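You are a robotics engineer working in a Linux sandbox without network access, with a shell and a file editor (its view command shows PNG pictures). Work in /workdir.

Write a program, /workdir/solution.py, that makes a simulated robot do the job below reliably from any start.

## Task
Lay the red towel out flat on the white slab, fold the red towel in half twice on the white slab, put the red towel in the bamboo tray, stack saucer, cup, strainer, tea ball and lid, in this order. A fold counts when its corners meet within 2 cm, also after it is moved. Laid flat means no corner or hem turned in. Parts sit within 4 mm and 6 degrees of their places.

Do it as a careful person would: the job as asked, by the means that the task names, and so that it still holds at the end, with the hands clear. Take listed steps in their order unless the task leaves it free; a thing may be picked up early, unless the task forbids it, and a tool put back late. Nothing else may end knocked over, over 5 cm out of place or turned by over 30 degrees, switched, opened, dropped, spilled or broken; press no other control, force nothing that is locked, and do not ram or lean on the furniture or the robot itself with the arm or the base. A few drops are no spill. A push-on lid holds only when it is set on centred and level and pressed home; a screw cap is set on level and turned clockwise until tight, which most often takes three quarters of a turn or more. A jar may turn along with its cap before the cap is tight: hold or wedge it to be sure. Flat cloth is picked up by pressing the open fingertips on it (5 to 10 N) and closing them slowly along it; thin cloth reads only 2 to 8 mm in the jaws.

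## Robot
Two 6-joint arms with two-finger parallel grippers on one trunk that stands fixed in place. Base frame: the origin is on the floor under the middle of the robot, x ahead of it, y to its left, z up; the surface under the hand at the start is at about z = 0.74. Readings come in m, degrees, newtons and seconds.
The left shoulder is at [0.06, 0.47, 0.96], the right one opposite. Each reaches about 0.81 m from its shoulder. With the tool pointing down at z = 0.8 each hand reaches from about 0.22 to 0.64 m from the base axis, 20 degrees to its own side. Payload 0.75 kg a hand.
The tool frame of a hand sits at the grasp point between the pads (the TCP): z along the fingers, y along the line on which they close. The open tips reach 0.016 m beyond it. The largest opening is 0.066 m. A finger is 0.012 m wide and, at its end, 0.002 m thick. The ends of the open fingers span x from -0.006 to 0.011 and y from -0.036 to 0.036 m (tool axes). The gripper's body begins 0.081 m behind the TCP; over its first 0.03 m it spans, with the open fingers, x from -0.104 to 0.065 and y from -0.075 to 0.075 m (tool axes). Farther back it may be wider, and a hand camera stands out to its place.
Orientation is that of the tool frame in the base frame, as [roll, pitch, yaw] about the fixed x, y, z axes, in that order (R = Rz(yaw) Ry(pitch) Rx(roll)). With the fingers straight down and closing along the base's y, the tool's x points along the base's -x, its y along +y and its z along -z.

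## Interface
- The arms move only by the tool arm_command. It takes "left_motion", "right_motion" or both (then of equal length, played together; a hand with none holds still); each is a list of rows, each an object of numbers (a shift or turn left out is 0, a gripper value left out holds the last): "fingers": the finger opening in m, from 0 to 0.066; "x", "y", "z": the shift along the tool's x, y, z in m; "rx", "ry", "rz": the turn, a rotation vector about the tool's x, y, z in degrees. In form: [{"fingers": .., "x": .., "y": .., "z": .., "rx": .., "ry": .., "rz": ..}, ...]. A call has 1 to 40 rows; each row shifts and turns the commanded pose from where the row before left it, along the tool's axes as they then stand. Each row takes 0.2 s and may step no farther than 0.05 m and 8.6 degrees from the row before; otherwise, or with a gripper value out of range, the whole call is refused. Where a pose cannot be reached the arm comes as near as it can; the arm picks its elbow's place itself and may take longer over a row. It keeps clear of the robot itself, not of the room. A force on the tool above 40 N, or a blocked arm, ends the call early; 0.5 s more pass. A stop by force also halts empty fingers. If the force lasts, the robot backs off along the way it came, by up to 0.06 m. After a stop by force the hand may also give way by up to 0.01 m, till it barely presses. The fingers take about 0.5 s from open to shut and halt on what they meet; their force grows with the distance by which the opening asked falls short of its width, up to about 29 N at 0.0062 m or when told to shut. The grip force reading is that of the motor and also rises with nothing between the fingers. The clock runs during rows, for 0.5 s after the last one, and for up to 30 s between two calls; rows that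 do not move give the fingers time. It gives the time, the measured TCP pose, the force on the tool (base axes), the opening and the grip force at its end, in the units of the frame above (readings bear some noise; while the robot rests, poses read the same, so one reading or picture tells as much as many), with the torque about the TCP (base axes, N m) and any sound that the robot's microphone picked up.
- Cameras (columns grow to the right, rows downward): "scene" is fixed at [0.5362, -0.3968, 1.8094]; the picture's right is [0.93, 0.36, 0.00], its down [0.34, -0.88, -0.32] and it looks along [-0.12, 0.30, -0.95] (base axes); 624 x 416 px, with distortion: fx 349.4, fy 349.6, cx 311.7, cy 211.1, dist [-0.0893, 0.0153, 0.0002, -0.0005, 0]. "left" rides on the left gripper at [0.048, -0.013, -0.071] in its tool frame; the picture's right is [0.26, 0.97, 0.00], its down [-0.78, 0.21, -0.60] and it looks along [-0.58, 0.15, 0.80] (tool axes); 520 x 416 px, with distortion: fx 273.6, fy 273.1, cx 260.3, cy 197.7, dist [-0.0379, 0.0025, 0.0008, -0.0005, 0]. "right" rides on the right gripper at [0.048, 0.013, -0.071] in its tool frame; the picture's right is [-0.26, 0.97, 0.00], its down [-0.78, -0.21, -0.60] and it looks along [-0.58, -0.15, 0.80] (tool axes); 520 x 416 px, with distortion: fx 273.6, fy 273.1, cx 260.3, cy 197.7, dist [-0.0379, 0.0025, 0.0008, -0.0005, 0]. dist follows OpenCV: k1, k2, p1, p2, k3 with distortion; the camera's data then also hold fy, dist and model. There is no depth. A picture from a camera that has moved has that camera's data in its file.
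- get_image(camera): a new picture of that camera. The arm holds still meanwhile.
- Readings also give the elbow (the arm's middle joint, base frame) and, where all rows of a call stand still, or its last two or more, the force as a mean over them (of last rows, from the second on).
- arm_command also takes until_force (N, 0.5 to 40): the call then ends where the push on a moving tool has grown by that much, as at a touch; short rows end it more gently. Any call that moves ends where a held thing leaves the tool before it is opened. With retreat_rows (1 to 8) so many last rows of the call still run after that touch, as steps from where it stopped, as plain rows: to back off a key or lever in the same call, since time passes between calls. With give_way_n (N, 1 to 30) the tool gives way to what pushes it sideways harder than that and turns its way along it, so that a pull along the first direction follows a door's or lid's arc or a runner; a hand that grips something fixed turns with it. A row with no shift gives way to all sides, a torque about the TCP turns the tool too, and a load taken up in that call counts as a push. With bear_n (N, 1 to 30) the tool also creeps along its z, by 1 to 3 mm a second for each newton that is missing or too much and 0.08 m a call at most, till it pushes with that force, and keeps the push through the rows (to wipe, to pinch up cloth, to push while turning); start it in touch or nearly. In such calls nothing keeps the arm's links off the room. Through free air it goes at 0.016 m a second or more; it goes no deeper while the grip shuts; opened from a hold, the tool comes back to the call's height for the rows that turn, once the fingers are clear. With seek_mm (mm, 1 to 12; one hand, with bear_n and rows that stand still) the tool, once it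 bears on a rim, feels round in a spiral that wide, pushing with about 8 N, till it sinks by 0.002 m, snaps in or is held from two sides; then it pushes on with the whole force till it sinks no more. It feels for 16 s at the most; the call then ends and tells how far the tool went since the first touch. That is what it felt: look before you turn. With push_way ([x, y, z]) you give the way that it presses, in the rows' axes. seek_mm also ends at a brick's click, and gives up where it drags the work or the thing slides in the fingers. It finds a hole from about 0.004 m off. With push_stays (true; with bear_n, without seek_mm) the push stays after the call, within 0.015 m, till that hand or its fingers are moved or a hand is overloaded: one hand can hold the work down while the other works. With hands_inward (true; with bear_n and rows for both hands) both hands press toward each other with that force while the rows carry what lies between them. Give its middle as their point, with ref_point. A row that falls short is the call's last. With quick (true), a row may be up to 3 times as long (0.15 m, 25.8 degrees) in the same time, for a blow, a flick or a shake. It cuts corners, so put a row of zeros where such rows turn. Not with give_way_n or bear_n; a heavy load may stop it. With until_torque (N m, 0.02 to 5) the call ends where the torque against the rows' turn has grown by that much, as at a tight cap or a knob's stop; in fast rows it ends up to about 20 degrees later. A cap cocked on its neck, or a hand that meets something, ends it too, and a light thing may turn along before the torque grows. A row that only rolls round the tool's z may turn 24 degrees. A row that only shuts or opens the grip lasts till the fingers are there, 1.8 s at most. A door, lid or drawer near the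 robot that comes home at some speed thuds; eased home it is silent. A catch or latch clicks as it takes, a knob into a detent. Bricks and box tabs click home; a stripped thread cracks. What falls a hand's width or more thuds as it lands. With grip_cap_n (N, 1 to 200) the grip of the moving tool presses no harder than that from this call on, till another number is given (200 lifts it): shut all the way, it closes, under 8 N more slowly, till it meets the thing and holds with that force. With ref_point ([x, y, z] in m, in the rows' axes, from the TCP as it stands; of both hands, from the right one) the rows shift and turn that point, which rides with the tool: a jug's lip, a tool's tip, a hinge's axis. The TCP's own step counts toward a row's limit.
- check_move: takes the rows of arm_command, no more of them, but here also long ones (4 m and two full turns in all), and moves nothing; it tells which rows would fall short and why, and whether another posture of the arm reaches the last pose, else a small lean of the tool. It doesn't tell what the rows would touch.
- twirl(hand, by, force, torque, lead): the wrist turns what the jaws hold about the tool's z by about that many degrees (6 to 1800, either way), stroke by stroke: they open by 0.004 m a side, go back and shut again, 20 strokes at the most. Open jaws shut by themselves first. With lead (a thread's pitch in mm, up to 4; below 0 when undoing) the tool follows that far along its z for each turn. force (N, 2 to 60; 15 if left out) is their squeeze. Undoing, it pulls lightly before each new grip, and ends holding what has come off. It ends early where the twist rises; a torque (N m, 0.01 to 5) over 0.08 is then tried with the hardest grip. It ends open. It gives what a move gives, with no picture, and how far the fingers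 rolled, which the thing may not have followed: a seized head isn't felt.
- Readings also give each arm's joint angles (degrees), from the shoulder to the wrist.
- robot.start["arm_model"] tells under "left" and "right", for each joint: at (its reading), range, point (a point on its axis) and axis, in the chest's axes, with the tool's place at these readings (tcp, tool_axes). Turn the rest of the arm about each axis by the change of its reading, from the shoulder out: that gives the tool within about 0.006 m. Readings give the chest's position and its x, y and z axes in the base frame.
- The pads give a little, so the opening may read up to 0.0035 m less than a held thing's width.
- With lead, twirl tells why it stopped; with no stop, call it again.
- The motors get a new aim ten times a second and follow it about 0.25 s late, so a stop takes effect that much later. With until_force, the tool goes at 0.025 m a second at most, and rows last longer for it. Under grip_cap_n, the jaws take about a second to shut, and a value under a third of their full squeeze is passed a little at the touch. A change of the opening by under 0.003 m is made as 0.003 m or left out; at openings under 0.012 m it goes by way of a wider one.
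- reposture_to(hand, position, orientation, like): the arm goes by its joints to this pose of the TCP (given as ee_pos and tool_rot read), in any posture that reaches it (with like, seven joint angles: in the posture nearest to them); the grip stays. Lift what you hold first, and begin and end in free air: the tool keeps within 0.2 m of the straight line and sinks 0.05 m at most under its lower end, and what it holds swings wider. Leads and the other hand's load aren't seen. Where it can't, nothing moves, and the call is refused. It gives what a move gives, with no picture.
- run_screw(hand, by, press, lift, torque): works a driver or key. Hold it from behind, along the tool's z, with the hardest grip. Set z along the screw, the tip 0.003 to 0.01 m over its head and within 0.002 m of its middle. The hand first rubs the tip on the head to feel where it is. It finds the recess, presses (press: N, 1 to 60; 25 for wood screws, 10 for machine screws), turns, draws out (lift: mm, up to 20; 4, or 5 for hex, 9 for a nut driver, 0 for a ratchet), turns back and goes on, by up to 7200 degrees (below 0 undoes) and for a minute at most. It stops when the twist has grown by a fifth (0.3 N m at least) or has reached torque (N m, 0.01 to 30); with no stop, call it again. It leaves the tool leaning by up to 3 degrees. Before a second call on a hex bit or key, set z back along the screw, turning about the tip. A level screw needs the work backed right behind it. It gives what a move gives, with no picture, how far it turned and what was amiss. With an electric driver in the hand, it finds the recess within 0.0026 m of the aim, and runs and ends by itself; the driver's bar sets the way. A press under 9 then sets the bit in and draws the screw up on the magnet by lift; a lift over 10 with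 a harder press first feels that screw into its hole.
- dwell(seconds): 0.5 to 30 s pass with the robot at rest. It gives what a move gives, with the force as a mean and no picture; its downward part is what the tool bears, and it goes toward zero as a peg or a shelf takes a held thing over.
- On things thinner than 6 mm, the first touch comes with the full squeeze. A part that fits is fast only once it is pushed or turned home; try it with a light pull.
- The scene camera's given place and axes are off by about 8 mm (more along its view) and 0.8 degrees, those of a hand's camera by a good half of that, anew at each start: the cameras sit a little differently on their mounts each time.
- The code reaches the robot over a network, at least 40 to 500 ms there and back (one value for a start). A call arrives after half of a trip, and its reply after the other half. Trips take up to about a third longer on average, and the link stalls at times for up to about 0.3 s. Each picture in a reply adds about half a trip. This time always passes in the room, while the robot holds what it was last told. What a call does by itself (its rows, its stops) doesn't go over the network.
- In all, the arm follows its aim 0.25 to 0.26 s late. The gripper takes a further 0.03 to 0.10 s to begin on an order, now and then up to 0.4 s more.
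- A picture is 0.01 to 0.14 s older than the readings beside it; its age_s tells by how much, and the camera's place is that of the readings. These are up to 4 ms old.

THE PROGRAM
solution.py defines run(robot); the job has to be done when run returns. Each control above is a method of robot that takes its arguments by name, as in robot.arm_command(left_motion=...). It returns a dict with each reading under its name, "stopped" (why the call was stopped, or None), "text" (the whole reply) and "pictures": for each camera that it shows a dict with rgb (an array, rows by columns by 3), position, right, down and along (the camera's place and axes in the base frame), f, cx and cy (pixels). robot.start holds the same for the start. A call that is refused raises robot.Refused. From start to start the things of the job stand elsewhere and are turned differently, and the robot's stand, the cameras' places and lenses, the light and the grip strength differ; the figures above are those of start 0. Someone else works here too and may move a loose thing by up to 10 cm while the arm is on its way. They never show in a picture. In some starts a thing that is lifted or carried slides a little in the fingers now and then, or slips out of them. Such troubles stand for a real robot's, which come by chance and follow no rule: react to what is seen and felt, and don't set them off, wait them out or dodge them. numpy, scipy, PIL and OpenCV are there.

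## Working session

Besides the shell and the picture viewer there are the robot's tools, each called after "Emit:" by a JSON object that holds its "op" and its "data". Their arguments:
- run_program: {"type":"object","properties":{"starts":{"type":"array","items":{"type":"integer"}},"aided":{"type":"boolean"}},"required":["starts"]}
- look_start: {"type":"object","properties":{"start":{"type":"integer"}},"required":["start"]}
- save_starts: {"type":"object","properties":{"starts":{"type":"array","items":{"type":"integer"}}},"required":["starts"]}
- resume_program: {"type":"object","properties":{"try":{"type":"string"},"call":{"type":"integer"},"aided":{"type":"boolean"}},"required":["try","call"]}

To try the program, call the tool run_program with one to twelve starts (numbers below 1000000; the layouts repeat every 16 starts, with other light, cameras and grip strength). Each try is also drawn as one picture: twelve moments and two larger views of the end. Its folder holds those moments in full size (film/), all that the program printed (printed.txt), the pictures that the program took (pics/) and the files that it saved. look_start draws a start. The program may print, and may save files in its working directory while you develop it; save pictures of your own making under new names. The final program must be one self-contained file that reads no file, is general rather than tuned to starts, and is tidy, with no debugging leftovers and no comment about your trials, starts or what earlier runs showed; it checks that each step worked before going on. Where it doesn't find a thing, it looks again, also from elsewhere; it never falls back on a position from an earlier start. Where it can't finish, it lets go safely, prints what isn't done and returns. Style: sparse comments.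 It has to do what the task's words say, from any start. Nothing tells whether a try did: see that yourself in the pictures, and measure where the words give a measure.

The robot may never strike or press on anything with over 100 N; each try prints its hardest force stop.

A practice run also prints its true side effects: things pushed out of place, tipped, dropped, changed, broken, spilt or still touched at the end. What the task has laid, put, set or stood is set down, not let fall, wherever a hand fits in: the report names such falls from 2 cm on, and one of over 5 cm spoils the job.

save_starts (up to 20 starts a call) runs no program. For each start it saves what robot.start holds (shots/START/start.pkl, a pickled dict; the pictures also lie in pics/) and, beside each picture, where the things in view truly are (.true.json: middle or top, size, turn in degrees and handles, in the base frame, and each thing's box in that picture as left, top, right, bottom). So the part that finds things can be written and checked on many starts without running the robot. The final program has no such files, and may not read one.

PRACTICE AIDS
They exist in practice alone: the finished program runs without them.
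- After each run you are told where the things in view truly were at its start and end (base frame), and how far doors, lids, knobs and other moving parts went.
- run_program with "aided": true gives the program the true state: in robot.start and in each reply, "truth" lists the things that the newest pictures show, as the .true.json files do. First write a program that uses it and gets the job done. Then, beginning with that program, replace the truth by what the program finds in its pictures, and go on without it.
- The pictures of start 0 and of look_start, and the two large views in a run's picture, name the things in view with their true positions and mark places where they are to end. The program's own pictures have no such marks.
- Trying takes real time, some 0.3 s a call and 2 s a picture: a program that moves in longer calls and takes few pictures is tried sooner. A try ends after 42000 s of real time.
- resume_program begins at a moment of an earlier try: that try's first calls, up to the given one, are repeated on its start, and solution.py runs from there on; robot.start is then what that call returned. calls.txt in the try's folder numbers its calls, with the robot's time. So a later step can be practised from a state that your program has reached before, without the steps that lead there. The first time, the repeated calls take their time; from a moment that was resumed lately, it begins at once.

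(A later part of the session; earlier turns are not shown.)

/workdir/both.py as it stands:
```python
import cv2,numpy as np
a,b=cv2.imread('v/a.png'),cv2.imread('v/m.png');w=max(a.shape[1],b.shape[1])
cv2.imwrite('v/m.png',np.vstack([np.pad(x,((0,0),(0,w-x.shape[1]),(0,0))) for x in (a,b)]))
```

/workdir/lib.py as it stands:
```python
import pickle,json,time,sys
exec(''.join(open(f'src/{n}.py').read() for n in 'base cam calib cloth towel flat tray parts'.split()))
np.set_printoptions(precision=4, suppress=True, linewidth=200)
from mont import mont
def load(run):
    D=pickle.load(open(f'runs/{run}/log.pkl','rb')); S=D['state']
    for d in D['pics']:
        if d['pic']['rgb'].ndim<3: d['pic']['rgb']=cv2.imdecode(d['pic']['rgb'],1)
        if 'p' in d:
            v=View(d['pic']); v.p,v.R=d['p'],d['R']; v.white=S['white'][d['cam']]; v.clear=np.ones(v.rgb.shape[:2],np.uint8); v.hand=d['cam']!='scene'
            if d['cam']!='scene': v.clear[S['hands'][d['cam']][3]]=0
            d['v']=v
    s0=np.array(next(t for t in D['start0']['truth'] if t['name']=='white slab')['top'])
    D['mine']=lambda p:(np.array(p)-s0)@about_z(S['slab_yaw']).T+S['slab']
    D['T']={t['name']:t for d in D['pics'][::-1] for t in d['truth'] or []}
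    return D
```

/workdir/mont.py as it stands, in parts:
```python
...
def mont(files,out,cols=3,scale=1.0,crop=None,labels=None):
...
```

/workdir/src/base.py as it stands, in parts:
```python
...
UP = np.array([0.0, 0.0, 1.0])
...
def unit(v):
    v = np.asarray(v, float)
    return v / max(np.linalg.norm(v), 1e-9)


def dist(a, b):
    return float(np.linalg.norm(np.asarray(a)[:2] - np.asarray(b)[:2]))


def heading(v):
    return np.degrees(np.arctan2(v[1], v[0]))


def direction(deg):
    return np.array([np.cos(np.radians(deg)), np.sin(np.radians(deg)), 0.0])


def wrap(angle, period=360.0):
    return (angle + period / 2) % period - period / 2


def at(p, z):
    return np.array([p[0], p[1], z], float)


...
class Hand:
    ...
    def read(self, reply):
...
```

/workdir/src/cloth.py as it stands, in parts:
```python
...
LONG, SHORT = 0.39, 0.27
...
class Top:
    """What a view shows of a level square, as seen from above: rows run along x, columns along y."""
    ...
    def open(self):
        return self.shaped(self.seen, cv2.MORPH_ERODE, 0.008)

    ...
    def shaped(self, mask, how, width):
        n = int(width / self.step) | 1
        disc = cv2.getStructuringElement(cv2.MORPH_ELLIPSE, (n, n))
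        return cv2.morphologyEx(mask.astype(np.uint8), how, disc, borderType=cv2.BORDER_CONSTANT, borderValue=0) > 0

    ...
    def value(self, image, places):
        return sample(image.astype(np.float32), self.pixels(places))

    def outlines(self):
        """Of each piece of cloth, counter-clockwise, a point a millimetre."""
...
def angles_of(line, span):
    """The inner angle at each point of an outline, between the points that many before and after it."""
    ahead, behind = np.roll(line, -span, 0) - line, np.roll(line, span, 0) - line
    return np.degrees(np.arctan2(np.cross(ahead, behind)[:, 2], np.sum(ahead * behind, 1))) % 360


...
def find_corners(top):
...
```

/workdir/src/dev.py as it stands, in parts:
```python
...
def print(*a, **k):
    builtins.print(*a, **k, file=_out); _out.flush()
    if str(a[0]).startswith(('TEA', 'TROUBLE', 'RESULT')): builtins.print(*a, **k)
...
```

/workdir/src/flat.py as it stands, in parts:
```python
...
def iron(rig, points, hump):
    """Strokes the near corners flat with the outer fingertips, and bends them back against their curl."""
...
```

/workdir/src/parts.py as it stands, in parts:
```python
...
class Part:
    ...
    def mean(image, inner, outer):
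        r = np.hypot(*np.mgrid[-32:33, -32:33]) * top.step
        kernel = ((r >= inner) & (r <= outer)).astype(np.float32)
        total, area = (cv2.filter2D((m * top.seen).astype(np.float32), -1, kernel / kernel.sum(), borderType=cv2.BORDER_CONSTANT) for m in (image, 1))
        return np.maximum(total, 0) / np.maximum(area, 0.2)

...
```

View /workdir/v/m.png

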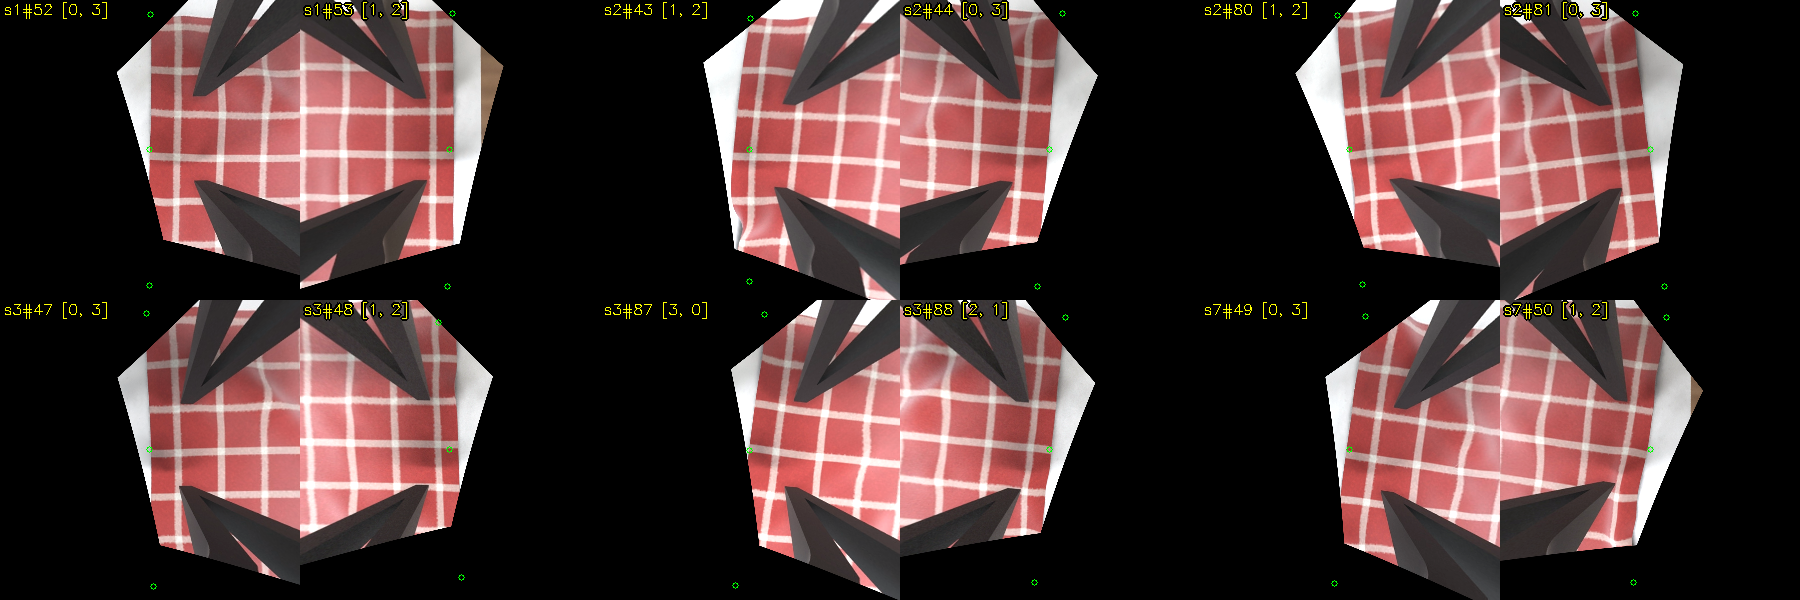

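```bash
cd /workdir && cat > t2.py <<'E'
exec(open('lib.py').read())
for r in ('157_start1','157_start2','157_start3','157_start7','157_start8','157_start9','157_start10'):
    D=load(r)
    for i,d in enumerate(D['pics']):
        if d['tag']!='aim': continue
        t=next(t for t in d['truth'] if t['name']=='red towel'); C=D['mine'](t['own_corners']); z=D['state']['table']
        two=sorted(sorted(C,key=lambda c:dist(c,d['p']))[:2],key=lambda c:-c[0]); m=at((two[0]+two[1])/2,z+0.002)
        way=unit(at(C.mean(0)-m,0)); p=m+0.027*way; yaw=heading(way)-90*np.sign(-way[1])
        top=Top(d['v'],p,0.07,0.001);pitch=0.0433;steps=np.arange(-1,1,0.02)
        spots=p+pitch*steps[:,None,None]*direction(yaw)+np.arange(-0.015,0.02,0.001)[:,None]*way
        seen=top.value(top.cloth&top.shaped(top.seen,cv2.MORPH_ERODE,0.002),spots)>0.99
        red=top.value(top.red,spots); pale=np.sum((np.median(red[seen])-red)*seen,1)/(seen.sum(1)+3)
        off=wrap(steps[np.argmax(ndimage.uniform_filter1d(pale+np.roll(pale,50),9,mode='wrap'))],1)*pitch
        print(r[9:],d['cam'],[int(np.argmin([dist(c,a) for a in C])) for c in two],'%.1f'%(off*1000),'len %.0f'%(dist(*two)*1000),'from far %.0f'%(((p-two[0])@direction(yaw)+off)*1000))
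E
python3 t2.py
```

```text
1 left [0, 3] 7.8 len 271 from far 143
1 right [1, 2] 5.2 len 273 from far 142
2 left [1, 2] 6.1 len 263 from far 137
2 right [0, 3] 4.3 len 274 from far 141
2 left [1, 2] 6.1 len 269 from far 141
2 right [0, 3] 3.5 len 275 from far 141
3 left [0, 3] 2.6 len 273 from far 139
3 right [1, 2] -5.2 len 256 from far 122
3 left [3, 0] 0.0 len 274 from far 137
3 right [2, 1] 0.0 len 267 from far 133
7 left [0, 3] 6.1 len 270 from far 141
7 right [1, 2] 5.2 len 267 from far 139
8 left [0, 3] 6.9 len 269 from far 141
8 right [1, 2] 5.2 len 276 from far 143
9 left [0, 3] 4.3 len 269 from far 139
9 right [1, 2] 4.3 len 266 from far 137
10 left [1, 2] 6.9 len 266 from far 140
10 right [0, 3] 1.7 len 268 from far 136
```

```bash
cd /workdir
cat > corners.py <<'E'
exec(open('lib.py').read())
import glob,os
out=pickle.load(open('corners.pkl','rb')) if os.path.exists('corners.pkl') else []
done={o['run'] for o in out}
for f in sorted(sum((glob.glob(f'runs/{a}_start*') for a in sys.argv[1:]),[])):
    r=f.split('/')[1]
    if r in done: continue
    D=load(r);n=0
    for i,d in enumerate(D['pics']):
        if d['tag']!='close_corners': continue
        k=(0,2,1,3)[n%4];n+=1
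        t=next(t for t in d['truth'] if t['name']=='red towel'); C=D['mine'](t['own_corners']); z=D['state']['table']
        j=int(np.argmax(C@direction(45+90*k)));c=C[j]
        top=Top(d['v'],at(c,z+0.001),0.15,0.001); top.cloth; top.open; top.view=None; top.rgb=top.rgb.astype(np.float16); top.red=top.red.astype(np.float32)
        out.append(dict(run=r,i=i,k=k,top=top,c=c-z*UP,C=np.roll(C,-j,0),cam=d['p']-z*UP,t=d['clock']))
pickle.dump(out,open('corners.pkl','wb'));print(len(out))
E
python3 corners.py 133 136 157; cat > t3.py <<'E'
exec(open('lib.py').read())
O=pickle.load(open('corners.pkl','rb'));rows=[]
def sharp(top,guess,out):
    line=max(top.outlines(),key=len)
    near=(np.linalg.norm(line-guess,axis=1)<0.045)
    if not near.any(): return None
    k=int(np.argmax(np.where(near,line@out,-9)))
    ks=(k+np.arange(-5,6))%len(line)
    seen=top.value(top.open,line[(k+np.arange(-25,26))%len(line)]).min()
    return [angles_of(line,s)[ks].min() for s in (6,12,24,40)]+[seen]
for o in O:
    top,c=o['top'],o['c'];p=at(c,top.origin[2])
    k=next((k for k in find_corners(top) if dist(k.point,c)<0.045 and k.flaws[0]<1.3),None)
    inside=float(top.value(ndimage.distance_transform_edt(top.cloth|~top.open),p[None])[0])
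    s=sharp(top,p,direction(45+90*o['k']))
    short=[(LONG if dist(c,b)>0.32 else SHORT)-dist(c,b) for b in o['C'][[1,3]]]
    if s: rows.append((o,k,inside,s,short))
far=[r for r in rows if (r[0]['k'] in (0,3))==(sys.argv[1]=='far')]
far.sort(key=lambda r:-r[3][1]); print(len(far))
ims=[];lab=[]
a,b=map(int,sys.argv[2:4])
for o,k,inside,s,short in far[a:b]:
    top=o['top'];im=np.ascontiguousarray(np.clip(top.rgb.astype(np.float32)*225,0,255).astype(np.uint8)[105:195,105:195,::-1]);im=cv2.resize(im,None,fx=2,fy=2)
    cv2.circle(im,(90,90),3,(0,255,0),1);im=np.ascontiguousarray(im[::-1,::-1])
    cv2.putText(im,'e%s z%.0f s%.0f,%.0f%s'%(k and '%.0f'%(k.ear*1e3),o['c'][2]*1e3,short[0]*1e3,short[1]*1e3,'' if s[4]>0.99 else ' H'),(2,175),0,0.42,(255,0,0),1)
    ims.append(im);lab.append('%.0f %.0f %.0f %.0f'%tuple(s[:4]))
mont(ims,'v/m.png',10,1,labels=lab)
E
python3 t3.py far 0 60
```

```text
412
206
```

View /workdir/v/m.png

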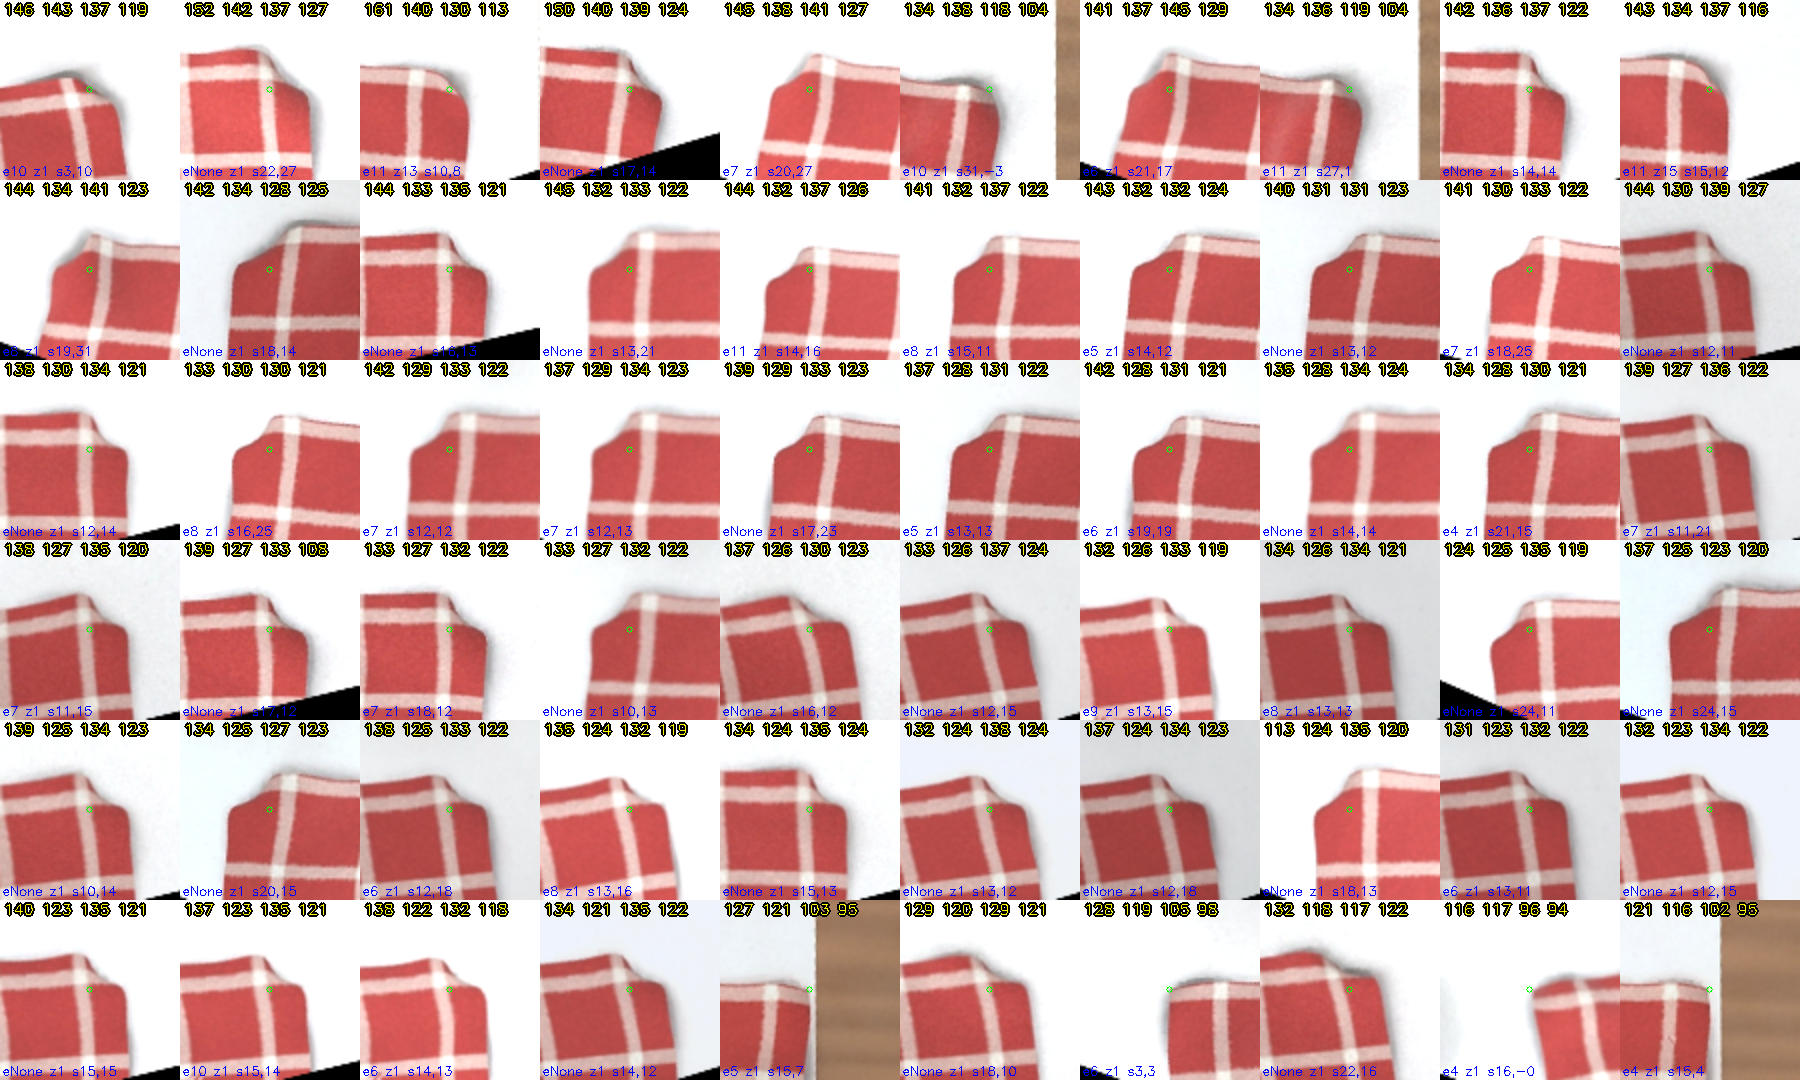

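```bash
cd /workdir && sed -i 's/far.sort(key=lambda r:-r\[3\]\[1\])/far.sort(key=lambda r:-r[3][2])/' t3.py && python3 t3.py far 52 72 && cp v/m.png v/a.png && python3 t3.py near 0 40 && python3 both.py
```

```text
206
206
```

View /workdir/v/m.png

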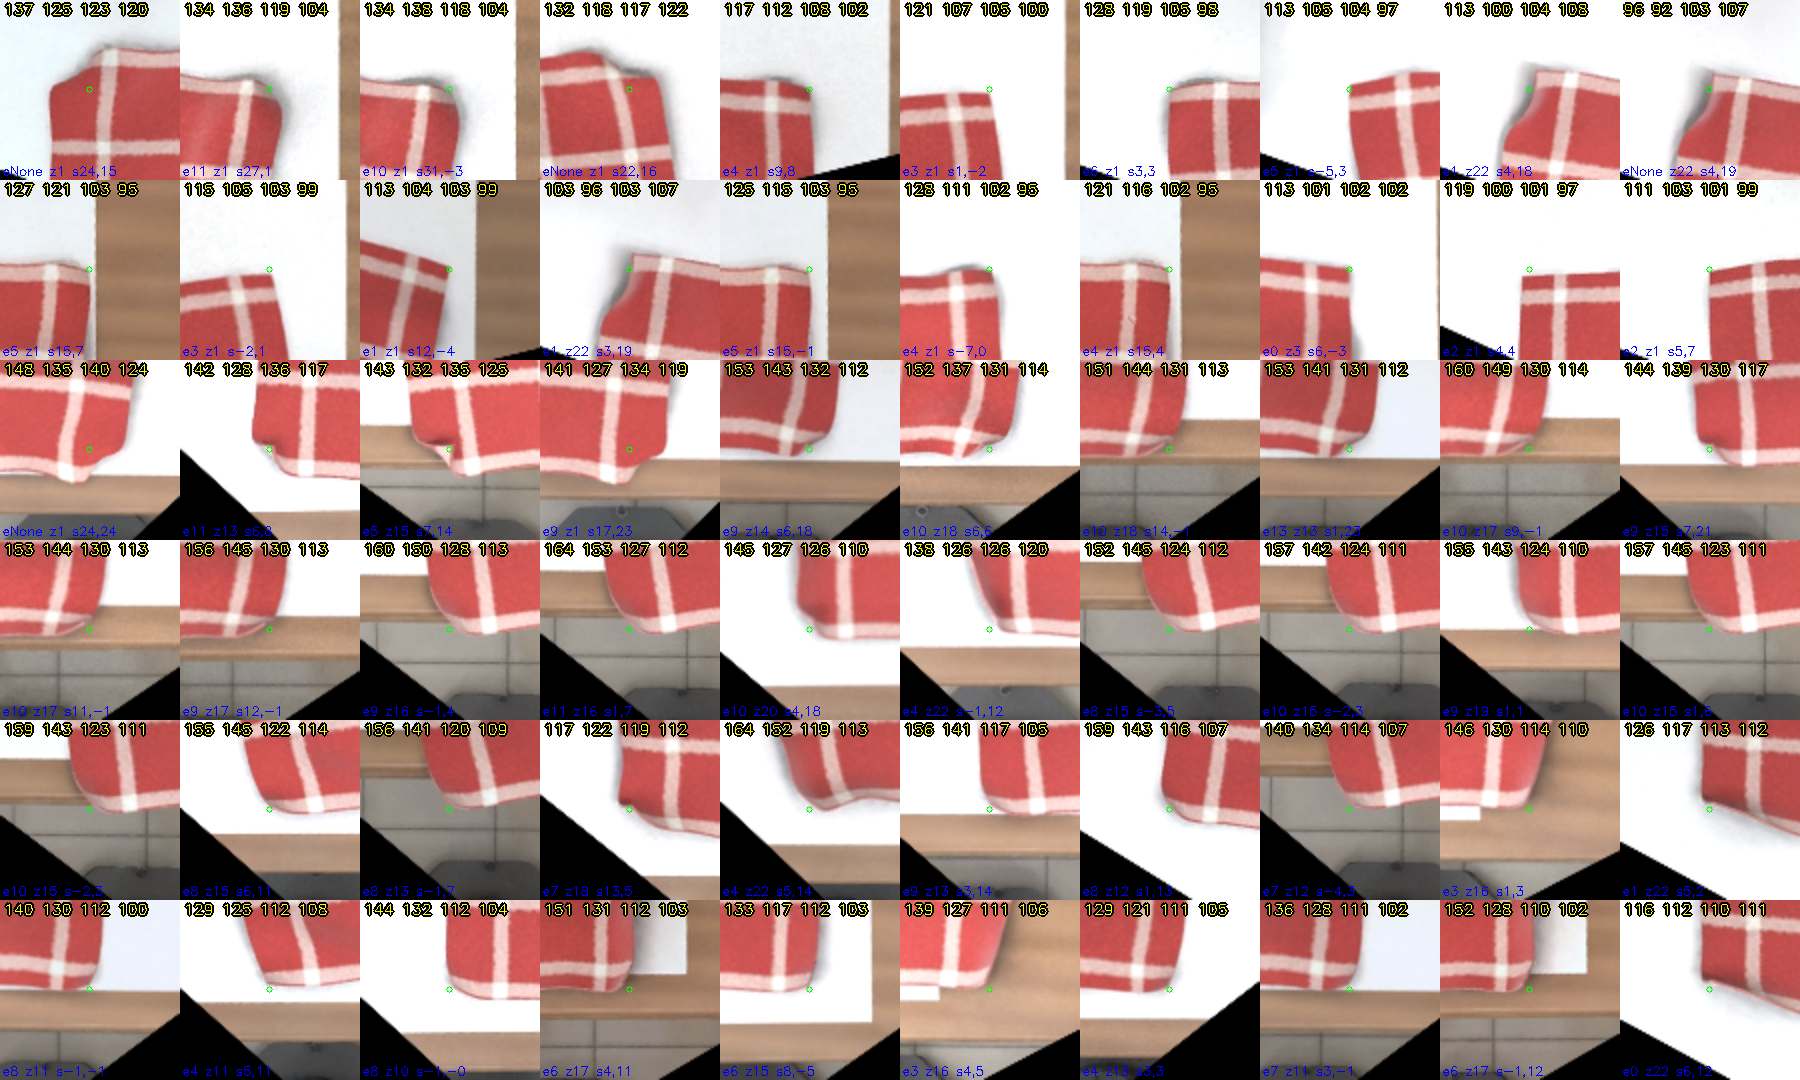

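```bash
cd /workdir && cat zs.py | head -20; W=250 C=8 python3 zs.py 157_start4:smooth 157_start5:take_long_edge,taut,smooth 157_start6:take_long_edge,taut,smooth 157_start8:take_long_edge,smooth
```

```text
exec(open('lib.py').read())
# zs.py run:i,j : raw scene crops about the towel, enlarged
import os
ims=[];lab=[];W=int(os.environ.get('W',400));S=int(os.environ.get('S',100))
for a in sys.argv[1:]:
    r,ks=a.split(':');D=load(r)
    for k in ks.split(','):
        for i in ([int(k)] if k.lstrip('-').isdigit() else [i for i,d in enumerate(D['pics']) if d['tag']==k and d['cam']=='scene']):
            d=D['pics'][i];t=next(t for t in d['truth'] if t['name']=='red towel')
            c=d['v'].pixels(D['mine'](t['centre'])); k=W/2/S
            M=np.array([[0,-k,W/2+k*c[1]],[-k,0,W/2+k*c[0]]])*1.0
            M=np.array([[0,k,W/2-k*c[1]],[-k,0,W/2+k*c[0]]])
            im=np.ascontiguousarray(cv2.warpAffine(d['pic']['rgb'],M,(W,W),flags=cv2.INTER_CUBIC)[...,::-1])
            for p in d['v'].pixels(D['mine'](t['own_corners'])): cv2.circle(im,tuple(int(v) for v in M@[*p,1]),3,(0,255,0),1)
            ims.append(im);lab.append('%s #%d %s %.2f'%(r[:3]+r[9:].join('s '),i,d['tag'][:8],t['lies_open']))
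mont(ims,'v/m.png',int(os.environ.get('C',3)),1,labels=lab)
```

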